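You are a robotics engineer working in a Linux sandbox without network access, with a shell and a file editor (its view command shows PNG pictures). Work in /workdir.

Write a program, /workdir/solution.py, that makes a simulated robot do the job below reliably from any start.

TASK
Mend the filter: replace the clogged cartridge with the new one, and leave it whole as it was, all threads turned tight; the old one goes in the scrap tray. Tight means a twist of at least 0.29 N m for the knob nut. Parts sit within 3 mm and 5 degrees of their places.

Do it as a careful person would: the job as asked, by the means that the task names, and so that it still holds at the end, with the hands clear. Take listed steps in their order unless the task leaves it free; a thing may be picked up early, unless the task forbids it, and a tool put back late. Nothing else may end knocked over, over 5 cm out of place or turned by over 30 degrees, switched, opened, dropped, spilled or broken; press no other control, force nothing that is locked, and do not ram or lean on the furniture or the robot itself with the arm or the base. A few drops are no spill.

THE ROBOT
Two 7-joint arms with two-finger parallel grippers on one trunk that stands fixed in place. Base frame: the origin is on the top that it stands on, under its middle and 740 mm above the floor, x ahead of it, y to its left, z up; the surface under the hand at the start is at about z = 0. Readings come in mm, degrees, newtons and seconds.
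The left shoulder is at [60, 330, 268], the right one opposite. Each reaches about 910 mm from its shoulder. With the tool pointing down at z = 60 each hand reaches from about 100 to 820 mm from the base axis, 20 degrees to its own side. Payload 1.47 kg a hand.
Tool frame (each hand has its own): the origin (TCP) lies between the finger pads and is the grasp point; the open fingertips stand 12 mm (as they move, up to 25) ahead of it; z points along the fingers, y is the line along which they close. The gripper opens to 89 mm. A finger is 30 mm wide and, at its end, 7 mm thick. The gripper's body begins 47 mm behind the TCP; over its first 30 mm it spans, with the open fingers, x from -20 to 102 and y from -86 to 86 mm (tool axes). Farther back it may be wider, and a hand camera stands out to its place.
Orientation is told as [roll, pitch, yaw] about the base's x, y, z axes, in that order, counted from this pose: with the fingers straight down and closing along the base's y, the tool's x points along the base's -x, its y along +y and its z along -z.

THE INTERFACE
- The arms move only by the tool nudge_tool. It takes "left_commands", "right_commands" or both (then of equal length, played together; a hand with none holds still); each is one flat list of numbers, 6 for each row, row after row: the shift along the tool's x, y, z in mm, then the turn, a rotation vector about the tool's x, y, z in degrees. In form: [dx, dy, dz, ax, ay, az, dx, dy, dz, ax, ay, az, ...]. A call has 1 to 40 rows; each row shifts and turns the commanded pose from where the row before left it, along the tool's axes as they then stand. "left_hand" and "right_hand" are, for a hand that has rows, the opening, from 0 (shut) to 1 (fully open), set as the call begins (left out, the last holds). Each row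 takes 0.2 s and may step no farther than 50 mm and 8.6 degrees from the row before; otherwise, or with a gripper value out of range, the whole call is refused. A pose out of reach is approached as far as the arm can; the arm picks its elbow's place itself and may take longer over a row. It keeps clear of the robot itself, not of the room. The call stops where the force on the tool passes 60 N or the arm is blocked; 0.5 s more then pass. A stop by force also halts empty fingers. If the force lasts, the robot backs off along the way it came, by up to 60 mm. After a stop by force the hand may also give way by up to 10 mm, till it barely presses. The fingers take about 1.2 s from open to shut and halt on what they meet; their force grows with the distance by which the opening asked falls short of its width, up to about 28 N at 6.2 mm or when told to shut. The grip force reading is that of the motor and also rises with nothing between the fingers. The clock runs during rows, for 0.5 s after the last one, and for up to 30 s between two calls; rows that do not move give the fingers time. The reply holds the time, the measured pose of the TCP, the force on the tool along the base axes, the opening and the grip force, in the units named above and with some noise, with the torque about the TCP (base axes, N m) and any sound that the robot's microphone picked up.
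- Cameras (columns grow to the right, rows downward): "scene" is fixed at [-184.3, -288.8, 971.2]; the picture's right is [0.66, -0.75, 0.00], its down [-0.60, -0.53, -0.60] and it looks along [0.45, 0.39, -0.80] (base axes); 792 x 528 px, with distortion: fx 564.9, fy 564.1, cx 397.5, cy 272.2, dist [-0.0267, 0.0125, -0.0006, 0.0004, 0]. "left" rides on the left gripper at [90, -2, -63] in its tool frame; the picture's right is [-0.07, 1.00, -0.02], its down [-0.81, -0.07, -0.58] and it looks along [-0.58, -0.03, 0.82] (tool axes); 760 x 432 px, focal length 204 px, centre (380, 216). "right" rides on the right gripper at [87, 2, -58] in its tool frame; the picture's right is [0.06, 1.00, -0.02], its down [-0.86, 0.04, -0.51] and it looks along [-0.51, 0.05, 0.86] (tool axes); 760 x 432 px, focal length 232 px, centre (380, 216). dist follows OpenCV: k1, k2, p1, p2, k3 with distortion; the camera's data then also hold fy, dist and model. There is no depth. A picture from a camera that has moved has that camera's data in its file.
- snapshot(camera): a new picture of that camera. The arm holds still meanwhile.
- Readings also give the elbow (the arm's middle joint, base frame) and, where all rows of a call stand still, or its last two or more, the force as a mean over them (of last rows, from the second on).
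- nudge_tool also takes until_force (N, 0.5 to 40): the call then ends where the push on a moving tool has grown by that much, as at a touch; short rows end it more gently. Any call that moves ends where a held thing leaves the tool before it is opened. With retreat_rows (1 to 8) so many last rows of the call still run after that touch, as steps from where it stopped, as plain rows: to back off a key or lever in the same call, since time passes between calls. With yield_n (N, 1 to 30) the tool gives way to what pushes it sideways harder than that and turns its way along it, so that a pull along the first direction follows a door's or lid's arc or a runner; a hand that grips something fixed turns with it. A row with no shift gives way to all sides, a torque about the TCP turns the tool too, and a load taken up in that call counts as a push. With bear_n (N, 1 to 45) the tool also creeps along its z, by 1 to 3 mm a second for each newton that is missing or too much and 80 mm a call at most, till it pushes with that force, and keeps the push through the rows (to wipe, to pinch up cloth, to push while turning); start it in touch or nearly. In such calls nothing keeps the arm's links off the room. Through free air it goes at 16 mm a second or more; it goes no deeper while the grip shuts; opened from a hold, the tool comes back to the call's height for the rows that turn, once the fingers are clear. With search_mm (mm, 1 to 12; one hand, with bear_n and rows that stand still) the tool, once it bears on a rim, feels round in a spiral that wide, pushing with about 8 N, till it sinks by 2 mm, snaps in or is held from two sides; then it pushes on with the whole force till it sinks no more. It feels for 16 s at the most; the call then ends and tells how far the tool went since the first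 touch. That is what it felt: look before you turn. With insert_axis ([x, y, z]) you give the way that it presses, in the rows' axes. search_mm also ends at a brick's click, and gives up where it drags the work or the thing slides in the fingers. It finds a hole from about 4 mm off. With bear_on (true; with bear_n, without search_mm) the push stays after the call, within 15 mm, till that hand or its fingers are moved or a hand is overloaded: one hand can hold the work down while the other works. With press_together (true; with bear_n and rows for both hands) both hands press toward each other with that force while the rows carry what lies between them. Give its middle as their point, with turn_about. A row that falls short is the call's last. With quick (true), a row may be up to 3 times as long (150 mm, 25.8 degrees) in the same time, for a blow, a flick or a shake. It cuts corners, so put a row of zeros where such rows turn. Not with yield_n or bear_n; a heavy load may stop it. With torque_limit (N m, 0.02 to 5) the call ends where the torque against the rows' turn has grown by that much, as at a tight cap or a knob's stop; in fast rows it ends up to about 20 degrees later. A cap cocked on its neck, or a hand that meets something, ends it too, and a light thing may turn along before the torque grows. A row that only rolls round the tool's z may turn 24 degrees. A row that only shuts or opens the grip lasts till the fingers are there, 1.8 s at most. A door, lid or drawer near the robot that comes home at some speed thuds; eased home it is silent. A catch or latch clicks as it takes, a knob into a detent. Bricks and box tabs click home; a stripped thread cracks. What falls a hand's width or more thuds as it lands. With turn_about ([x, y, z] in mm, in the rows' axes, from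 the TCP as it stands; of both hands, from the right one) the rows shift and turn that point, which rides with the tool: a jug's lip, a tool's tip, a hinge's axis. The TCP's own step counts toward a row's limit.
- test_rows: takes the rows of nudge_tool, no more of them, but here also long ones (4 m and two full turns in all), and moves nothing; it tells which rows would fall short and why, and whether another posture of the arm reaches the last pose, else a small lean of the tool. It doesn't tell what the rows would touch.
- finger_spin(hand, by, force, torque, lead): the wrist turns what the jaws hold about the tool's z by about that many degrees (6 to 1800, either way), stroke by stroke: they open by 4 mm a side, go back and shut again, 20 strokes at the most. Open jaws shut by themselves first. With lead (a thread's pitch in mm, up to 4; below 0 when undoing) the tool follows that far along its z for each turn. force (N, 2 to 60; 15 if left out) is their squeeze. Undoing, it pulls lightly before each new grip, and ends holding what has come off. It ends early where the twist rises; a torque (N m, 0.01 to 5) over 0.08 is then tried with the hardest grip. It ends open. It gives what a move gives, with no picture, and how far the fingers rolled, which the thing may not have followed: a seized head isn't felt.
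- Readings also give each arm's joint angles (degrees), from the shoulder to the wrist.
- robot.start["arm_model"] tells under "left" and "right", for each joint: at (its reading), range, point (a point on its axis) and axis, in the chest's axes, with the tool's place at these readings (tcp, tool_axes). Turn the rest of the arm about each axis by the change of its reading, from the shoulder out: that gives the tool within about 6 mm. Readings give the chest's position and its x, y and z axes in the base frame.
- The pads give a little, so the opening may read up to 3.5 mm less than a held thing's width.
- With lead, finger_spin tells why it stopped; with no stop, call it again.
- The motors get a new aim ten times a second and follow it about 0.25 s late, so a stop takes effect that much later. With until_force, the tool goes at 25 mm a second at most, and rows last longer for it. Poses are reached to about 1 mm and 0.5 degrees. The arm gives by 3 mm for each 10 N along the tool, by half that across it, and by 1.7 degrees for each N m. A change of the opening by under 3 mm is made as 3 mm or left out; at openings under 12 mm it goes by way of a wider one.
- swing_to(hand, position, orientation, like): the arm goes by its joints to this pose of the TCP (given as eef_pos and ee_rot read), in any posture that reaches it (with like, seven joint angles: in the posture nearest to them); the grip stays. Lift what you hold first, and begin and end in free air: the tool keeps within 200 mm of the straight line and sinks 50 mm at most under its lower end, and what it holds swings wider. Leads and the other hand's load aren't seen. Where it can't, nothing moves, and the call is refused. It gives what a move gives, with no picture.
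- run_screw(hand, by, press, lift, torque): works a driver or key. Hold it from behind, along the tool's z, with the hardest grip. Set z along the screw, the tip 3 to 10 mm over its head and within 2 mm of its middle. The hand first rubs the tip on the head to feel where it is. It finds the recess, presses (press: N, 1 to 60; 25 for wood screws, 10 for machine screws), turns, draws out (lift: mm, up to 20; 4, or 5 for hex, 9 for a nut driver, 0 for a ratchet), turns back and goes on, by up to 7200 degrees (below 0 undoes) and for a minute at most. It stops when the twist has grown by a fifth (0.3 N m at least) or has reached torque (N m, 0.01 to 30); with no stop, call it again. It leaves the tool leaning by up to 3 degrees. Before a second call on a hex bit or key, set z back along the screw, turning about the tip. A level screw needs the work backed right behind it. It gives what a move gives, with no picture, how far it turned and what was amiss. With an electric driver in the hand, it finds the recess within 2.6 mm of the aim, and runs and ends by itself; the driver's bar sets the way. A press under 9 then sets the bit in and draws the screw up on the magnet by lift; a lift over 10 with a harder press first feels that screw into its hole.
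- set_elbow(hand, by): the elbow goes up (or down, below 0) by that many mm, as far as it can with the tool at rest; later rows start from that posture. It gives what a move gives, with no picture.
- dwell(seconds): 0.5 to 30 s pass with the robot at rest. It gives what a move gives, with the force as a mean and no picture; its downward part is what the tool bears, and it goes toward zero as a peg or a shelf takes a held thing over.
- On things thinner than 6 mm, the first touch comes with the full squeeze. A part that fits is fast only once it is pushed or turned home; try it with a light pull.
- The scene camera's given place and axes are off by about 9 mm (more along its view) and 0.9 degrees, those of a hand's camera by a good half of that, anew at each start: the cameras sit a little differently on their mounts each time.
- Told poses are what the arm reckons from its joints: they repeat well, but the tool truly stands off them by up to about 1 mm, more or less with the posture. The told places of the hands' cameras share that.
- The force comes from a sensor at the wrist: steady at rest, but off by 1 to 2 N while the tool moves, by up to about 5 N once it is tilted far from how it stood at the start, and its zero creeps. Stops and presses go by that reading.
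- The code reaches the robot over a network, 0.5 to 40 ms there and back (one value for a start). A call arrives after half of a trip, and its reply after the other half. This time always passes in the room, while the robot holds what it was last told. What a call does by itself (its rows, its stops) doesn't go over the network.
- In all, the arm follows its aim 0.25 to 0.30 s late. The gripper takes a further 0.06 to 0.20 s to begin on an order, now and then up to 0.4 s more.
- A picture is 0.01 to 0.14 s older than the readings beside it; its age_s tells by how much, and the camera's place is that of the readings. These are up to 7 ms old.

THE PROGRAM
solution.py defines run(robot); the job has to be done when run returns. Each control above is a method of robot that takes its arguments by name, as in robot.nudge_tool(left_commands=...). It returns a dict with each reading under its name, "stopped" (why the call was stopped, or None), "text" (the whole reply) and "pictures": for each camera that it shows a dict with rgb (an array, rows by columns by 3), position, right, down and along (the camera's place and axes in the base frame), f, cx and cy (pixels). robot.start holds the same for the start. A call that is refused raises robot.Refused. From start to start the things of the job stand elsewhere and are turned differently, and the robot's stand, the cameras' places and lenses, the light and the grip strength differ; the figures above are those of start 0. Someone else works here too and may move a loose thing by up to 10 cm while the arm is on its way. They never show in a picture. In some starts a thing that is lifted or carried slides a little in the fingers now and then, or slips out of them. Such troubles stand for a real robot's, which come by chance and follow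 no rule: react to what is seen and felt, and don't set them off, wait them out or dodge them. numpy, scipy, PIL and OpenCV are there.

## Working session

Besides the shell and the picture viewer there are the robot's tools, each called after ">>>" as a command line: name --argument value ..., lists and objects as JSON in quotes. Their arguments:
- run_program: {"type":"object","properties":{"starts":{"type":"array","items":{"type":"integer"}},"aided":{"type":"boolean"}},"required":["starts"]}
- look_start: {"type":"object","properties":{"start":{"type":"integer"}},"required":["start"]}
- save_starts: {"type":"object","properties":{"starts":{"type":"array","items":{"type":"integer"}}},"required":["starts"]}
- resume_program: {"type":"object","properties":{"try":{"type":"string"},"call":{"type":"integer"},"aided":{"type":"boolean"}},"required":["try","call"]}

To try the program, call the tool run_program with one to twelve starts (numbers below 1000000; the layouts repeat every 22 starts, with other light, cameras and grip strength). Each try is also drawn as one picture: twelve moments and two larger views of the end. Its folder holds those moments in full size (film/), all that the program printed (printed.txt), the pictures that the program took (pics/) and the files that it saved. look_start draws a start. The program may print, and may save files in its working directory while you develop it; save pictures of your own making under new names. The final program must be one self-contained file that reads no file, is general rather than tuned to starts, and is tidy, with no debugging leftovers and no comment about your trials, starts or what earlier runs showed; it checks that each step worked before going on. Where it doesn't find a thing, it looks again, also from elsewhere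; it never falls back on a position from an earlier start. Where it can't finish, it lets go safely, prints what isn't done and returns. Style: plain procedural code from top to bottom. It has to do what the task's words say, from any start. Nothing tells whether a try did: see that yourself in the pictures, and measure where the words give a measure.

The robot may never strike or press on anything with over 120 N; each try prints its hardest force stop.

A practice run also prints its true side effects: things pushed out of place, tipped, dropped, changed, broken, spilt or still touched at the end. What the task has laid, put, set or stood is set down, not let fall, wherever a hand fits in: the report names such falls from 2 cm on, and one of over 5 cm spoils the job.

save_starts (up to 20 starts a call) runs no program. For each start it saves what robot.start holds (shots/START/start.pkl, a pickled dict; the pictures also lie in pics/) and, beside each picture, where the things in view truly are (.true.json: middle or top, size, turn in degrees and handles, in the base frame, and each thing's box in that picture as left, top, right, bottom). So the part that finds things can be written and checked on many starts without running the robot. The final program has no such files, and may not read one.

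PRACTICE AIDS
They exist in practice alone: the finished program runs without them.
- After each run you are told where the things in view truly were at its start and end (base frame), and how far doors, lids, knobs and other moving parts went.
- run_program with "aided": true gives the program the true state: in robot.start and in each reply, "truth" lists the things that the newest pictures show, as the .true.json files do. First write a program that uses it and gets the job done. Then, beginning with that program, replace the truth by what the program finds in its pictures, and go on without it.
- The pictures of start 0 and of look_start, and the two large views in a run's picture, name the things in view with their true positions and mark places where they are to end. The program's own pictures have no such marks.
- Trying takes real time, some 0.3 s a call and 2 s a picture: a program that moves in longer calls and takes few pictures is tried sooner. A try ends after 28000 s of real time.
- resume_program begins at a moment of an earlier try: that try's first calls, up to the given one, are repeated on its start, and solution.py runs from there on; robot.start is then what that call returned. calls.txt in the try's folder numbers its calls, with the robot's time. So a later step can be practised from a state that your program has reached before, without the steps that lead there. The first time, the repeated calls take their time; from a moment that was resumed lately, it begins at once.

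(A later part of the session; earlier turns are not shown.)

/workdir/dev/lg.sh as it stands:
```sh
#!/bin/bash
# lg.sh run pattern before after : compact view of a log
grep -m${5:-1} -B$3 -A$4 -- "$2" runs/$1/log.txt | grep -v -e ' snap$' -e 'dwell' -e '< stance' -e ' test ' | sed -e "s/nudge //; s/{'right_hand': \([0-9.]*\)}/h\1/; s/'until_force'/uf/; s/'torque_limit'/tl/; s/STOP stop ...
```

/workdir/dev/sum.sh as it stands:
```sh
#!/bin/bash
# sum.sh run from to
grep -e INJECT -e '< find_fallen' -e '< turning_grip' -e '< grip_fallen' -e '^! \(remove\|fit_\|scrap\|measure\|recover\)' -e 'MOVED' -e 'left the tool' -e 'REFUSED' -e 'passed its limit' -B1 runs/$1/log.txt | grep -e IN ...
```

View /workdir/runs/021_start36/film.png

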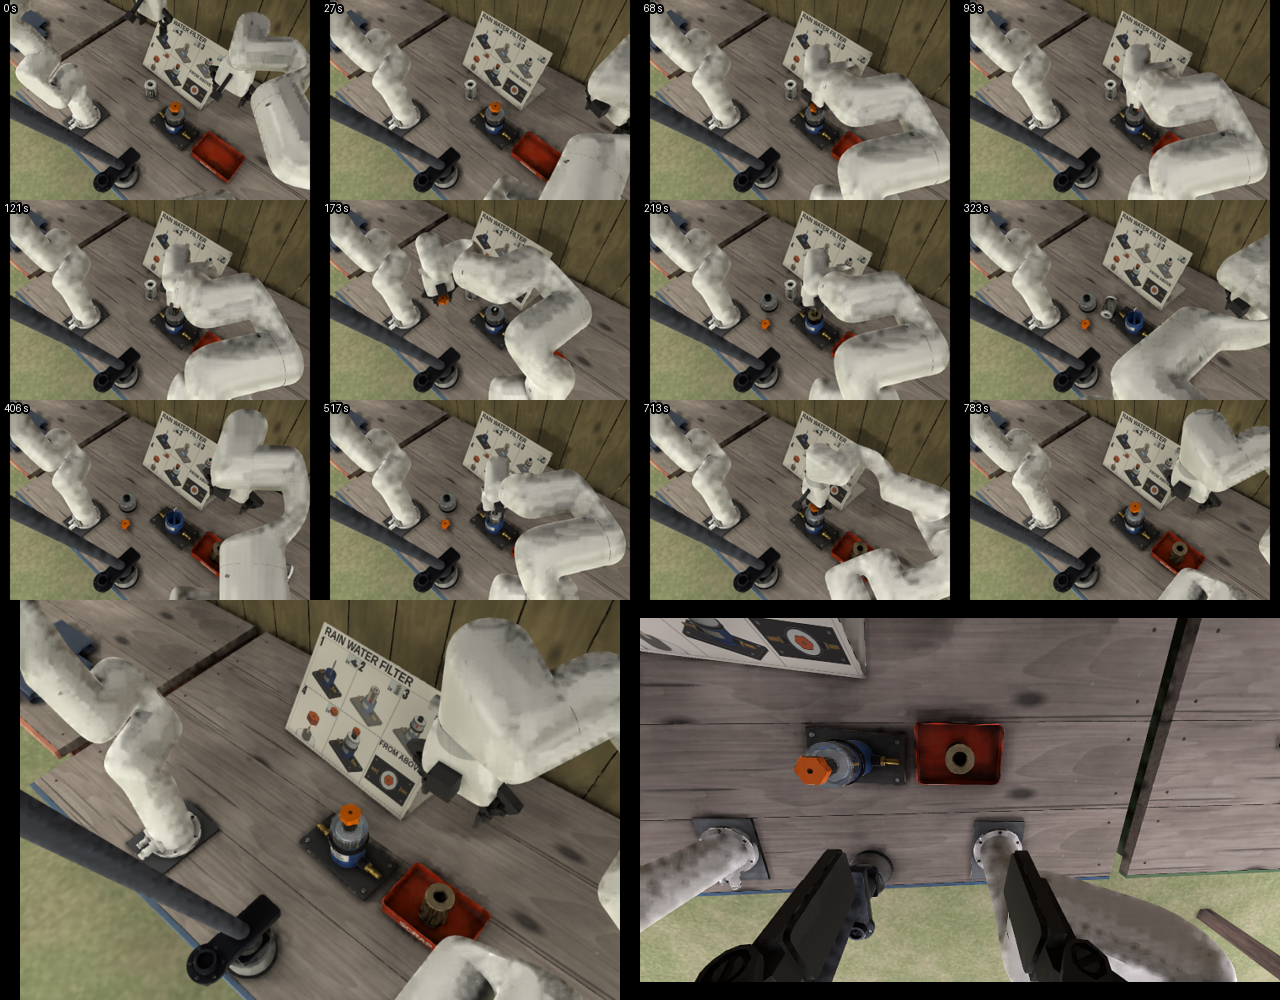

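```bash
cd /workdir && W=150 dev/lg.sh 021_start23 '> drag_out new' 0 14 | head -9; W=150 dev/lg.sh 021_start27 '> drag_out' 0 9 2 | grep -v h1.0;  dev/sum.sh 021_start27 4 9; dev/sum.sh 021_start31 4 12; dev/sum.sh 021_start33 1 7
```

```text
> drag_out new [142.0 275.0 25.0]
#309 t434 [233.3 219.9 197.6] rot[0.2 -24.9 157.5] F[0.2 -0.6 0.2] Tz-0.01 o0.0 h0.0
#310 t442 [160.9 267.7 70.4] rot[0.0 -24.9 157.8] F[0.1 -1.0 1.3] Tz-0.01 o0.0 {uf: 4} STOP 21 the force on the tool changed by as mu
#311 t443 [161.0 267.9 70.4] rot[-0.1 -24.9 157.9] F[-0.3 -1.9 4.0] Tz0.00 o0.0 {uf: 12}
#312 t445 [184.2 248.4 68.1] rot[-0.1 -24.8 157.7] F[-0.3 -0.7 0.2] Tz-0.03 o0.0 {uf: 12}
#313 t447 [184.2 248.4 67.9] rot[-0.1 -24.8 157.7] F[-0.2 -0.6 0.2] Tz-0.02 o88.8 h1.0
#314 t449 [184.7 248.0 399.8] rot[0.0 -24.6 157.6] F[0.0 -0.4 0.0] Tz-0.01 o88.8 
#315 t452 swing [280.2 -190.0 399.7] rot[0.3 10.3 -180.0] F[-0.2 -0.3 0.0] Tz0.02 o88.8 {'hand': 'right'}
#317 t456 [226.4 213.3 229.9] rot[-0.1 30.5 -37.5] F[0.1 -0.6 0.2] Tz-0.02 o88.8 
> drag_out clogged [460.0 -3.0 24.1]
#296 t472 [465.1 -6.1 200.8] rot[0.0 0.0 158.6] F[0.0 0.3 0.4] Tz0.00 o0.0 h0.0
#297 t478 [465.0 -4.1 72.5] rot[0.0 0.0 158.6] F[0.0 0.0 1.2] Tz-0.01 o0.0 {uf: 4} STOP 17 the force on the tool changed by as mu
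#298 t479 [466.0 -4.0 72.4] rot[0.0 0.0 158.7] F[-1.2 -0.5 4.5] Tz0.02 o0.0 {uf: 12}
MOVED clogged [460.0 -2.0 23.0] -31.0 -> [445.0 1.0 23.0] 149.0 tilt 90 seen at #299
#299 t481 [438.1 6.7 72.6] rot[-0.2 0.3 158.7] F[0.6 0.4 3.9] Tz0.00 o0.0 {uf: 12}
MOVED clogged [445.0 1.0 23.0] 149.0 -> [443.0 3.0 23.0] 150.0 tilt 90 seen at #300
#301 t485 [437.2 5.6 399.5] rot[0.0 0.1 158.9] F[0.0 0.1 0.1] Tz0.00 o88.9 
--
> drag_out clogged [443.0 4.0 24.1]
#319 t511 [447.3 3.0 200.8] rot[0.3 0.0 160.7] F[-0.1 0.1 0.3] Tz0.00 o0.0 h0.0
#320 t517 [447.4 3.1 72.5] rot[-0.2 -0.1 160.8] F[-0.2 0.0 0.5] Tz0.00 o0.0 {uf: 4} STOP 18 the force on the tool changed by as mu
#321 t518 [448.4 3.4 72.8] rot[-0.1 0.1 160.5] F[-0.4 0.7 3.9] Tz-0.02 o0.0 {uf: 12}
MOVED clogged [445.0 4.0 23.0] 150.0 -> [429.0 7.0 23.0] 150.0 tilt 90 seen at #322
#322 t520 [420.2 14.0 72.6] rot[-0.2 0.2 160.5] F[0.5 0.4 3.7] Tz-0.01 o0.0 {uf: 12}
#324 t524 [419.0 13.1 400.4] rot[0.0 0.0 160.4] F[-0.4 0.3 0.2] Tz0.00 o88.9 
#325 t526 swing [279.6 -189.9 399.2] rot[0.2 10.1 180.0] F[0.1 0.3 0.1] Tz-0.02 o88.9 {'hand': 'right'}
fit 62 [164 -0 15 0 0] {filter cover [513 -31 31] -170 tilt 0} {scrap tray [296 -166 15] -89 tilt 0} ! scrap_old Trouble('the clogged slipped out of the fingers') 
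fit 51 [460 -3 24 90 240] grip (None, 1, 90) {clogged [445 1 23] 149 tilt 90} {clogged [443 3 23] 150 tilt 90} 
fit 55 [443 4 24 90 240] grip (None, 1, 90) {clogged [429 7 23] 150 tilt 90} 
fit 56 [428 9 24 90 240] grip [423 1 29 420 60 1 90] {scrap tray [293 -167 15] -87 tilt 0} True 
fit 57 [480 -239 24 90 252] grip [482 -235 32 432 -30 1 0] True 
fit 61 [223 240 40 0 0] INJECT nut ! fit_nut Trouble('the nut slipped out of the fingers') 

fit 69 [150 165 11 0 0] INJECT nut ! fit_nut Trouble('the nut slipped out of the fingers') {nut [164 -31 15] 78 tilt 90} 
fit 54 [158 -31 13 90 168] grip [164 -32 31 168 20 1 90] True {nut [239 222 15] -48 tilt 90} 
fit 55 [242 225 13 90 42] grip [242 225 32 42 0 1 90] True {nut [162 171 15] 108 tilt 90} 
fit 56 [165 173 13 90 18] grip [174 175 29 18 -30 1 0] True {nut [195 192 15] 99 tilt 90} 
fit 53 [198 191 13 90 12] grip [207 193 29 12 -30 1 0] True ! recover Trouble('the nut slipped out of the fingers') 
fit 59 [328 194 -0 180 0] grip [337 196 16 17 -30 1 90] True 
fit 54 [164 180 13 90 186] grip [164 180 32 186 0 1 90] True 
fit 59 [162 178 13 90 6] grip [171 179 29 6 -30 1 0] True 
fit 68 [165 179 11 0 0] 

INJECT clogged {scrap tray [209 -217 13] -103 tilt 0} ! scrap_old Trouble('the clogged slipped out of the fingers') 
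fit 63 [131 -94 22 90 12] grip [126 -95 31 192 -30 1 0] True 
fit 52 [498 -88 39 0 0] INJECT new ! fit_new Trouble('the new slipped out of the fingers') 
fit 60 [336 269 22 90 180] grip (None, 1, 90) {new [330 301 19] -93 tilt 90} 
fit 60 [333 299 22 90 0] grip [333 299 32 0 0 1 90] True 
fit 58 [406 -194 22 90 24] grip [411 -192 31 24 -30 1 0] True 
fit 56 [407 -194 39 0 0] 
```

```bash
cd /workdir && W=130 dev/lg.sh 021_start36 '> unscrew' 0 12;  W=130 dev/lg.sh 021_start36 '> set_down' 6 3; grep -h -B11 '< tighten -> 0.59' runs/021_*/log.txt | cut -c1-130; grep -c 'torque_limit.: 0.3.*STOP' runs/021_*/log.txt | tr '\n' ' ' | sed 's/runs.021_start//g; s/.log.txt//g'
```

```text
> unscrew
> pull_off
#49 t65 [290.5 1.0 174.1] rot[0.0 0.4 130.1] F[-0.4 -0.4 0.0] Tz-0.02 o44.8 {uf: 3} IN [1.0 0.3 19.1]  yaw 130.0 STOP 5 force
< stroke_range -> [-120.0 120.0] 
#52 t68 [290.4 0.8 174.3] rot[-0.2 0.4 170.1] F[-2.5 -3.1 5.9] Tz-0.02 o44.8 {'bear_n': 6} IN [0.6 0.7 18.3]  yaw 170.0
#53 t70 [290.4 0.9 174.3] rot[-0.2 0.4 170.1] F[-0.1 -0.2 0.2] Tz0.00 o57.8 h0.64
#54 t71 [290.3 0.6 171.4] rot[0.0 0.3 114.9] F[-0.5 -0.5 0.0] Tz0.00 o57.8 
#55 t73 [290.5 0.8 171.5] rot[-0.3 0.2 115.2] F[-0.2 -0.6 0.2] Tz0.00 o44.5 h0.0 IN [0.9 -0.0 15.5]  yaw 170.0
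#56 t76 [290.5 0.7 172.7] rot[-0.1 0.0 -4.9] F[0.8 -0.7 0.6] Tz-0.02 o44.5 {tl: 0.3} IN [-0.6 -0.6 16.7]  yaw 50.0
> pull_off
#57 t77 [290.5 0.8 172.7] rot[-0.2 0.0 -4.9] F[0.2 -0.5 -0.3] Tz-0.02 o44.5 {uf: 3} IN [-0.6 -0.7 16.7]  yaw 50.0 STOP 3 force
#58 t78 [290.4 0.7 172.5] rot[0.0 -0.2 -4.9] F[0.1 -0.6 0.0] Tz-0.01 o57.4 h0.64
#59 t80 [290.3 1.8 173.4] rot[-0.1 0.2 114.9] F[0.1 -0.1 0.3] Tz-0.01 o57.4 
#98 t158 [290.8 0.9 178.2] rot[-0.1 -0.3 -4.4] F[-0.2 -0.7 -0.3] Tz0.00 o57.4 h0.64
#99 t161 [290.5 1.7 178.0] rot[0.0 0.2 114.7] F[-0.6 -0.7 -0.1] Tz-0.01 o57.4 
#100 t163 [290.3 1.2 178.2] rot[0.0 0.1 114.8] F[-0.2 -0.5 0.0] Tz0.00 o44.5 h0.0 IN [1.4 -0.1 15.2]  yaw 171.0
#101 t166 [290.5 1.2 179.1] rot[0.0 -0.1 -4.7] F[-0.8 -0.7 -0.8] Tz-0.01 o44.5 {tl: 0.3} IN [0.4 -1.2 15.1]  yaw 52.0
> pull_off
#102 t168 [289.9 1.2 184.6] rot[0.0 -0.1 -4.8] F[-0.5 -0.4 -1.0] Tz-0.01 o44.5 {uf: 3} IN [-0.2 -1.2 14.6]  yaw 52.0
> set_down  -4.41
#103 t169 [290.5 1.4 213.1] rot[0.0 -0.1 -4.8] F[-0.3 -0.7 -0.7] Tz-0.01 o44.5  IN [-0.5 -0.4 15.1]  yaw 52.0
#105 t173 [158.5 150.9 214.7] rot[0.1 -0.1 -115.2] F[-0.3 -0.6 -0.7] Tz-0.02 o44.5  IN [-0.6 0.8 14.7]  yaw -59.0
  #353 t556 nudge [222.0 -37.8 159.8] rot[-0.1 0.2 1.3] F[-0.7 -0.4 0.4] Tz0.00 o54.0 
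  #354 t557 nudge [222.0 -37.9 159.9] rot[-0.1 0.2 1.4] F[-0.6 -0.3 0.5] Tz0.00 o42.0 {'right_hand': 0.0} INHAND [-0.1 -0.1 15.9] 
  #355 t560 nudge [221.4 -38.2 159.1] rot[-0.3 0.0 -156.4] F[-0.2 4.1 0.4] Tz-0.24 o42.0 {'torque_limit': 0.15} INHAND [0.6 0.1 16
  #356 t560 nudge [221.4 -38.1 159.0] rot[-0.2 0.0 -158.1] F[-0.9 -2.4 3.6] Tz0.29 o42.0 {'bear_n': 6} INHAND [0.6 0.2 16.0] tilt 
  #357 t561 nudge [221.4 -38.1 158.9] rot[-0.1 0.0 -161.1] F[-2.3 -3.7 5.5] Tz-0.20 o42.0 {'bear_n': 6} INHAND [0.6 0.1 15.9] tilt
  #358 t562 nudge [221.4 -38.0 158.8] rot[0.0 0.0 -163.9] F[-2.0 -1.1 5.3] Tz0.48 o42.0 {'bear_n': 6} INHAND [0.6 0.2 15.8] tilt 0
  #359 t563 nudge [221.4 -38.0 158.7] rot[0.0 0.0 -166.8] F[-2.5 -3.9 7.2] Tz-0.02 o42.0 {'bear_n': 6} INHAND [0.6 0.1 15.7] tilt 
  #360 t564 nudge [221.4 -37.9 158.6] rot[0.0 0.1 -169.6] F[-1.8 -4.6 5.5] Tz0.16 o42.0 {'bear_n': 6} INHAND [0.5 0.2 15.6] tilt 0
  #361 t565 nudge [221.2 -38.1 158.6] rot[-0.1 0.1 -172.4] F[-1.0 -2.2 4.8] Tz0.62 o42.0 {'bear_n': 6} INHAND [0.8 0.0 15.6] tilt 
  #362 t566 nudge [221.3 -38.0 158.6] rot[-0.1 -0.2 -175.4] F[-1.1 -1.2 4.7] Tz0.79 o42.0 {'bear_n': 6} INHAND [0.8 0.1 15.6] tilt
  #363 t567 nudge [221.3 -38.0 158.5] rot[0.0 -0.2 -178.1] F[-0.1 -2.5 4.5] Tz0.80 o42.0 {'bear_n': 6} INHAND [0.8 0.0 15.5] tilt 
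< tighten -> 0.59 
22:0 23:0 27:0 28:0 29:0 31:0 33:0 34:0 35:0 36:0 
```

```bash
cd /workdir; wc -l dev/core.py; sed -n 1,420p dev/core.py
```

```text
1086 dev/core.py
"""Mend the filter: swap its clogged cartridge for the new one and close it up tight.

The right hand works and looks; the left one stands aside. Lengths are mm, angles degrees.
A pose is [x, y, z, heading, lean]: the heading is the side on which the hand's camera sits,
and the lean tips the fingers toward that side about their closing line, which stays level.
"""
from types import SimpleNamespace

import cv2
import numpy as np
from scipy import ndimage
from scipy.optimize import least_squares
from scipy.spatial.transform import Rotation

NUT, COVER, OLD, NEW = "knob nut", "cover", "clogged cartridge", "new cartridge"
CUP, ROD, TRAY = "housing", "rod", "scrap tray"

# Sizes at scale 1. `edge` and `near_edge` are the radii of the round edges on top by which a thing is measured
# from above and from close by (below 0: read from outside, as a hole's); `fitted` is that top's height over
# the table in the whole filter. The jaws take a standing part where it has its `width`, with the TCP so far
# `above` its top, and a fallen one at its `waist`, with the TCP so far `behind` its axis.
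CARTRIDGE = dict(height=88, radius=27, edge=27, near_edge=-13, fitted=114, width=54, above=5, waist=44, behind=10)
SHAPES = {
    NUT: dict(height=24, radius=22, edge=-3.8, near_edge=-3.8, fitted=169, width=44, above=5, waist=18, behind=19),
    COVER: dict(height=69, radius=42, edge=16, near_edge=16, fitted=145, width=32, above=9, waist=28, behind=8),
    OLD: CARTRIDGE,
    NEW: CARTRIDGE,
    CUP: dict(radius=42, edge=38, fitted=76),
    ROD: dict(radius=4, edge=-4, fitted=160),
    TRAY: dict(height=35, radius=105),
}
# Each part as a stack of cylinders (radius, foot, top), and the tilts at which it can come to rest.
CAPPED_TUBE = [(27, 0, 7), (26, 7, 81), (27, 81, 88), (13, 0, 88)]
BODIES = {NUT: [(8, 0, 12), (20.5, 12, 24), (3.8, 0, 24)], COVER: [(41.5, 0, 6), (38, 6, 45), (16, 45, 69)],
          OLD: CAPPED_TUBE, NEW: CAPPED_TUBE}
RESTS = {NUT: (0, 90, 38, 180), COVER: (0, 95, 137, 180), OLD: (0, 90), NEW: (0, 90)}
PLATE_RADIUS, TRAY_FLOOR, FINGERTIP = 115, 4, 25
PITCH, THREAD_LENGTH, MOST_TURNING = 1.25, 9.5, 3600
TIGHT, TIGHT_AIM = 0.29, 0.43

SHOULDER, LEFT_SHOULDER = np.array([60.0, -330.0]), np.array([60.0, 330.0])
# Upright cylinders (x, y, radius, top): both arms' bases, the trunk, and the wall behind the table.
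FIXED_POSTS = [(*SHOULDER, 80, 380), (*LEFT_SHOULDER, 80, 380), (0, 0, 60, 600), (20690, 0, 20000, 2000)]
DOWN = np.diag([-1.0, 1.0, -1.0])
UP = np.array([0.0, 0.0, 1.0])
LEANS = (0, 15, -15, 25, -25, 35, -35, 45, 55)
SURVEY = np.array([(280, -190, 400, 0, 10), (260, 130, 400, 0, 12), (400, -20, 400, 30, 25),
                   (300, 200, 360, 60, 25), (340, -330, 380, -20, 10)], float)
WORKING_POSTURE = [32, -46, 0, 129, -5, 88, 32]

job = SimpleNamespace()


class Trouble(Exception):
    """A step did not go as it should."""


def size(name, what):
    return SHAPES[name][what] * job.scale


def apart(a, b):
    return float(np.hypot(a[0] - b[0], a[1] - b[1]))


def on_filter(name):
    return apart(job.top[name], job.top[CUP]) < 35


def in_tray(name):
    return cv2.pointPolygonTest(job.tray_corners, (job.top[name] - job.top[TRAY])[:2].tolist(), True) > 15


def stack_under_nut():
    """Note the places of the whole filter's parts from that of its knob."""
    for name in (COVER, OLD, CUP, ROD):
        job.top[name] = job.top[NUT] - (size(NUT, "fitted") - size(name, "fitted")) * UP


# ---------------------------------------------------------------- moving

def axes(heading, lean):
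    return Rotation.from_euler("ZY", [heading, -lean], degrees=True).as_matrix() @ np.diag([1.0, -1.0, -1.0])


def direction(tilt, yaw):
    return Rotation.from_euler("ZY", [yaw, tilt], degrees=True).apply(UP)


def azimuth(point):
    return np.degrees(np.arctan2(point[1] - SHOULDER[1], point[0] - SHOULDER[0]))


def tool():
    turn = Rotation.from_euler("xyz", job.reading["right_ee_rot"], degrees=True).as_matrix()
    return np.array(job.reading["right_eef_pos"], float), turn @ DOWN


def here():
    place, turn = tool()
    return np.r_[place, np.degrees(np.arctan2([turn[0, 1], turn[2, 0]], [-turn[1, 1], -turn[2, 2]]))]


def twist_of(pose):
    """A pose's heading counted from the arm's own; the last joint takes it up."""
    return (pose[3] - azimuth(pose) + 180) % 360 - 180


def at_height(pose, z):
    return np.r_[pose[:2], z, pose[3:]]


def path(poses, step, turn_step):
    """Poses in small steps from the present one through the given ones, on arcs round the shoulder."""
    stops = [np.array([apart(p, SHOULDER), azimuth(p), p[2], twist_of(p), p[4]]) for p in [here(), *poses]]
    for a, b in zip(stops, stops[1:]):
        d = b - a
        length = np.linalg.norm([d[0], np.radians(d[1]) * max(a[0], b[0]), d[2]])
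        count = int(max(length / step, np.hypot(d[1] + d[3], d[4]) / turn_step)) + 1
        for reach, angle, z, twist, lean in np.linspace(a, b, count + 1)[1:]:
            yield np.r_[SHOULDER + reach * direction(90, angle)[:2], z, angle + twist, lean]


def rows_through(poses, step, turn_step):
    place, turn = tool()
    rows = []
    for pose in path(poses, step, turn_step):
        to, turned = pose[:3], axes(*pose[3:])
        rows.append(np.r_[turn.T @ (to - place), Rotation.from_matrix(turn.T @ turned).as_rotvec(degrees=True)])
        place, turn = to, turned
    return rows


def nudge(rows, opening=None, **options):
    """Play rows with the right hand; returns why they were stopped, or None."""
    if opening is not None:
        options["right_hand"] = min(1.0, float(opening) / 89)
    for first in range(0, len(rows), 40):
        commands = [float(v) for v in np.ravel(rows[first:first + 40])]
        job.reading = job.robot.nudge_tool(right_commands=commands, **options)
        if job.held and job.reading["right_opening"] < size(job.held, "width") - 8:
            job.lost, job.held = job.held, None
            job.top[job.lost] = np.r_[here()[:2], job.table + size(job.lost, "height")]
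            raise Trouble(f"the {job.lost} slipped out of the fingers")
        if job.reading["stopped"]:
            return job.reading["stopped"]
    return None


def jaws(opening):
    nudge(np.zeros((1, 6)), opening)


def move(pose, step=45, opening=None):
    for _ in range(2):
        stopped = nudge(rows_through([pose], step, 7.5), opening)
        if stopped:
            raise Trouble(f"the hand was {stopped}")
        if np.linalg.norm(here()[:3] - pose[:3]) < 8:
            return
    raise Trouble("the hand did not get where it should")


def feel(pose, step=4, force=4):
    """Move slowly toward a pose; tells whether something was touched on the way."""
    return bool(nudge(rows_through([pose], step, 4), until_force=force))


def approach(pose):
    """Move through what should be free air; tells whether something was in the way."""
    return feel(pose, step=20, force=8)


def safe_height():
    """The TCP's height at which the fingers and their load pass over the filter."""
    hang = size(job.held, "height") + job.offset[2] if job.held else 25
    return job.table + size(NUT, "fitted") + hang + 15


def over(pose, lift=0):
    """A pose raised to the safe height, and drawn back where the left arm's shoulder overhangs it."""
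    away = pose[:2] - LEFT_SHOULDER
    spread = 1 if CUP in job.top and apart(pose, job.top[CUP]) < 20 else max(1, 205 / np.linalg.norm(away))
    return np.r_[LEFT_SHOULDER + spread * away, max(pose[2], safe_height() + lift), pose[3:]]


def rise():
    if here()[2] < safe_height() - 3:
        move(over(here()), step=20 if job.held else 35)


def travel(pose, opening=None):
    """Go up, then across to above a pose; where the leaflet is in the way, go over it."""
    rise()
    for lift in range(0, 121, 30):
        way = [over(here(), lift), over(pose, lift)]
        crossing = [p for p in path(way, 20, 10) if p[2] > safe_height() + lift - 1]
        if all(room(p, job.leaflet, job.held) > 5 for p in crossing):
            break
    for stop in [*way, over(pose)] if lift else [over(pose)]:
        move(stop, opening=opening)


def swing(hand, pose, like):
    angles = Rotation.from_matrix(axes(*pose[3:]) @ DOWN).as_euler("xyz", degrees=True)
    try:
        job.reading = job.robot.swing_to(hand=hand, position=list(pose[:3]), orientation=angles.tolist(), like=like)
    except job.robot.Refused:
        return False
    return not job.reading["stopped"]


# ---------------------------------------------------------------- choosing poses

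def in_reach(poses):
    try:
        reply = job.robot.test_rows(right_commands=np.ravel(rows_through(poses, 120, 30)).tolist())
    except job.robot.Refused:
        return False
    return "fall short" not in reply["text"]


def posts(skip=None):
    """All that stands on the table, as upright cylinders: x, y, radius, top."""
    things = [(*top[:2], size(name, "radius"), top[2]) for name, top in job.top.items()
              if name not in (skip, job.held, TRAY)]
    if TRAY in job.top:
        rim = np.linspace(job.tray_corners, np.roll(job.tray_corners, 1, axis=0), 15).reshape(-1, 2)
        things += [(*job.top[TRAY][:2] + point, 3, job.top[TRAY][2]) for point in rim]
    return np.vstack([FIXED_POSTS, *things, job.leaflet])


def clearance(points, obstacles):
    """How far points lie from the nearest of the obstacles, seen from above."""
    return (np.linalg.norm(points[..., None, :2] - obstacles[:, :2], axis=-1) - obstacles[:, 2]).min(axis=-1)


def room(pose, obstacles, load=None):
    """The least distance between the hand with its load, taken as a set of balls, and the obstacles."""
    balls = np.array([(0, 42, 8, 15), (0, 52, -20, 20), (0, 65, -65, 22), (82, 25, -70, 24),
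                      (0, 0, -120, 50), (0, 0, -190, 50), (0, 0, -260, 55)], float)
    balls = np.vstack([balls, balls[:4] * [1, -1, 1, 1]])
    if load:
        balls = np.vstack([balls, [0, 0, size(load, "height") - 15, size(load, "radius") + 5]])
    centres = pose[:3] + balls[:, :3] @ axes(*pose[3:]).T
    beside = np.linalg.norm(centres[:, None, :2] - obstacles[:, :2], axis=2) - obstacles[:, 2]
    above = centres[:, 2:] - obstacles[:, 3]
    return (np.hypot(np.maximum(beside, 0), np.maximum(above, 0)) - balls[:, 3:]).min(initial=np.inf)


def stance(point, anchor, leans, skip=None, twist=0, lift=0, margins=(5,), headings=None, later=()):
    """A pose in reach and with room round the hand that brings `anchor` (tool axes) to a point, or None.

    The first margin and lean that work are taken, with a twist near the given one. The thing `skip` is no
    obstacle. The hand must be able to take the leans `later` there too, and to go `lift` over its safe height.
    """
    obstacles = posts(skip)
    for margin in margins:
        for lean in leans:
            choices = []
            for heading in headings or azimuth(point) + np.arange(-135, 136, 15):
                poses = [np.r_[point - axes(heading, lean) @ anchor, heading, each] for each in (lean, *later)]
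                gap = min(room(pose, obstacles) for pose in poses)
                if gap > margin and abs(twist_of(poses[0])) < 150:
                    choices.append((abs(twist_of(poses[0]) - twist) / 20 - min(gap, 20), poses))
            for _, (pose, *others) in sorted(choices, key=lambda choice: choice[0]):
                way_in = [over(here()), over(pose), at_height(pose, pose[2] + 35), pose, *others]
                if in_reach([*way_in, over(way_in[-1], lift)]):
                    return pose
    return None


def stance_at(name, point, anchor, leans, **options):
    """As `stance`, for work on a thing, where a tight place has to do."""
    pose = stance(point, anchor, leans, name, margins=(5, -10, -25), **options)
    if pose is None:
        raise Trouble(f"the hand cannot get at the {name}")
    return pose


def free_spots(name):
    """Bare places on the table for a thing, best first: roomy, handy and near the filter."""
    spots = np.mgrid[150:520:15, -480:300:15].reshape(2, -1).T.astype(float)
    floors = [(*job.top[CUP][:2], PLATE_RADIUS * job.scale, 0), (*job.top[TRAY][:2], size(TRAY, "radius"), 0)]
    gap = clearance(spots, np.vstack([posts(name), floors]))
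    reach = np.linalg.norm(spots - SHOULDER, axis=1)
    cost = np.linalg.norm(spots - job.top[CUP][:2], axis=1) - 6 * np.minimum(gap, 95)
    usable = (gap > size(name, "radius") + 15) & (reach > 290) & (reach < 600)
    while usable.any():
        best = spots[usable][cost[usable].argmin()]
        usable &= np.linalg.norm(spots - best, axis=1) > 70
        yield best


# ---------------------------------------------------------------- seeing

def look():
    return job.robot.snapshot(camera="right")["pictures"]["right"]


def camera(picture, fix):
    """A picture's true viewpoint and axes, given how the camera sits askew on its bracket."""
    told = np.array([picture["right"], picture["down"], picture["along"]]).T
    return picture["position"] + told @ fix[:3], told @ Rotation.from_rotvec(fix[3:], degrees=True).as_matrix()


def project(picture, points, fix):
    eye, turn = camera(picture, fix)
    seen = (points - eye) @ turn
    return seen[..., :2] / np.maximum(seen[..., 2:], 1) * picture["f"] + [picture["cx"], picture["cy"]]


def colours(picture, points):
    """The logarithm of the colours at a sheet of points; NaN outside the picture."""
    pixels = project(picture, points, job.fix).astype(np.float32)
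    rgb = cv2.remap(picture["rgb"].astype(np.float32), pixels[..., 0], pixels[..., 1], cv2.INTER_LINEAR,
                    borderValue=(np.nan,) * 3)
    return np.log(rgb + 10)


def sheet(centre, half, step):
    """A level square of points."""
    ticks = np.arange(-half, half + step / 2, step)
    return np.stack(np.broadcast_arrays(centre[0] + ticks[:, None], centre[1] + ticks, centre[2]), axis=-1)


def along_ray(picture, point, z):
    """Where the line of sight to a point crosses the height z."""
    eye = camera(picture, job.fix)[0]
    return eye + (point - eye) * (z - eye[2]) / (point[2] - eye[2])


def ring(image, radius):
    """For each pixel, the sorted values on a circle round it."""
    shifts = [np.float32([[1, 0, radius * np.cos(a)], [0, 1, radius * np.sin(a)]]) for a in np.arange(16) * np.pi / 8]
    return np.sort([cv2.warpAffine(image, s, image.shape[::-1], borderMode=cv2.BORDER_REPLICATE) for s in shifts], 0)


def likeness(name, view, mm):
    """How much each pixel of a view from above looks like the middle of a thing; mm is pixels per mm."""
    red, green, blue = (np.ascontiguousarray(view[..., k]) for k in range(3))
    if name == NUT:
        orange = ring(red - (green + blue) / 2, 12 * mm)[0]
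        return np.minimum(3 * orange - 0.9, ring(red, 9 * mm)[0] - ring(red, 1.5 * mm)[8])
    if name == COVER:
        shade = view.max(axis=2)
        return ring(shade, 23 * mm)[4] - np.maximum(ring(shade, 12 * mm)[13], ring(shade, 8 * mm)[11])
    if name == CUP:
        return ring(blue - red, 35 * mm)[3] - ring(blue - red, 42 * mm)[11]
    tint = view.min(axis=2) if name == NEW else 2 * green - blue
    band = ring(tint, 19.5 * mm)[1]
    return np.minimum(2 * (band - ring(tint, 34 * mm)[8]), band - ring(tint, 7 * mm)[6])


def outline(picture, radius, guess, reach):
    """Fit a level round edge near a guess; returns its middle and how clearly it shows."""
    angles = np.arange(60) * np.pi / 30
    spokes = np.c_[np.cos(angles), np.sin(angles), 0 * angles]
    sight = guess - camera(picture, job.fix)[0]
    if abs(radius) > 10 and np.hypot(*sight[:2]) > 0.2 * abs(sight[2]):
        spokes = spokes[radius * spokes @ sight > 0]  # from the side, one half merges with the wall under it
    middle = np.array(guess, float)
    for span in (reach, 3):
        ticks = np.maximum(abs(radius) + np.sign(radius) * np.arange(-span, span, 0.1), 0)
        profiles = colours(picture, middle + spokes[:, None] * ticks[:, None])
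        profiles = np.maximum(profiles, profiles.max(axis=2, keepdims=True) - 1)  # a faint channel is mostly noise
        seen = np.isfinite(profiles).all(axis=(1, 2))
        if seen.mean() < 0.6:
            return middle, 0
        own = np.median(profiles[seen, len(ticks) // 2 - 25], axis=0)
        change = np.tanh(np.linalg.norm(profiles[seen] - own, axis=2) / 1.5)
        slope = ndimage.gaussian_filter1d(change, 5, axis=1, order=1, mode="nearest")
        points = (middle + spokes[seen] * ticks[slope.argmax(axis=1), None])[:, :2]
        fit = least_squares(lambda v: np.r_[np.linalg.norm(points - v[:2], axis=1) - abs(radius) - v[2], [v[2]] * 6],
                            [*middle[:2], 0], loss="soft_l1", f_scale=0.3)
        middle[:2] = fit.x[:2]
    on_edge = np.abs(fit.fun[:-6]) < 0.9
    if on_edge.sum() < len(spokes) / 2 or abs(fit.x[2]) > 1.5 + abs(radius) / 20:
        return middle, 0
    return middle, 10 * slope.max(axis=1)[on_edge].sum() / len(spokes)


def find_tray(picture, guess, half):
    """The middle of the red tray's rim, or None; notes its corners."""
    points = sheet(guess, half, 2)
    view = colours(picture, points)
    red = ndimage.binary_opening(view[..., 0] - view[..., 1:].max(axis=2) > 0.45, iterations=2)
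    if NUT in job.top:
        red &= np.linalg.norm(points - along_ray(picture, job.top[NUT] - 12 * UP, guess[2]), axis=2) > 45
    labels, count = ndimage.label(red)
    if count:
        patch = points[labels == np.bincount(labels[red]).argmax()]
        middle, sides, angle = cv2.minAreaRect(patch[:, :2].astype(np.float32))
        if min(sides) > 95 and 130 < max(sides) < 230:
            job.tray_corners = cv2.boxPoints(((0, 0), sides, angle))
            return np.r_[middle, guess[2]]
    return None


def find(picture, name, guess, half):
    """The middle of a thing's top, sought at the height of the guess and within `half` of it, or None."""
    if name == TRAY:
        return find_tray(picture, guess, half + 100)
    step = 1.0 if half < 200 else 2.0
    points = sheet(guess, half + 40, step)
    view = colours(picture, points)
    seen = np.isfinite(view[..., 0])
    if not seen.any():
        return None
    view[~seen] = np.median(view[seen], axis=0)
    score = likeness(name, view, job.scale / step)
    for other in (NUT, COVER, OLD, NEW):
        if other in job.top and other not in (name, job.held) and name != CUP and apart(job.top[other], guess) > 25:
            score[np.linalg.norm(points - along_ray(picture, job.top[other], guess[2]), axis=2) < 20] = 0
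    for _ in range(3):
        best = np.unravel_index(score.argmax(), score.shape)
        if score[best] < (0.55 if name == NEW else 0.35):
            break
        middle, clarity = outline(picture, size(name, "edge"), points[best], 3 if name == NUT else 6)
        if clarity:
```

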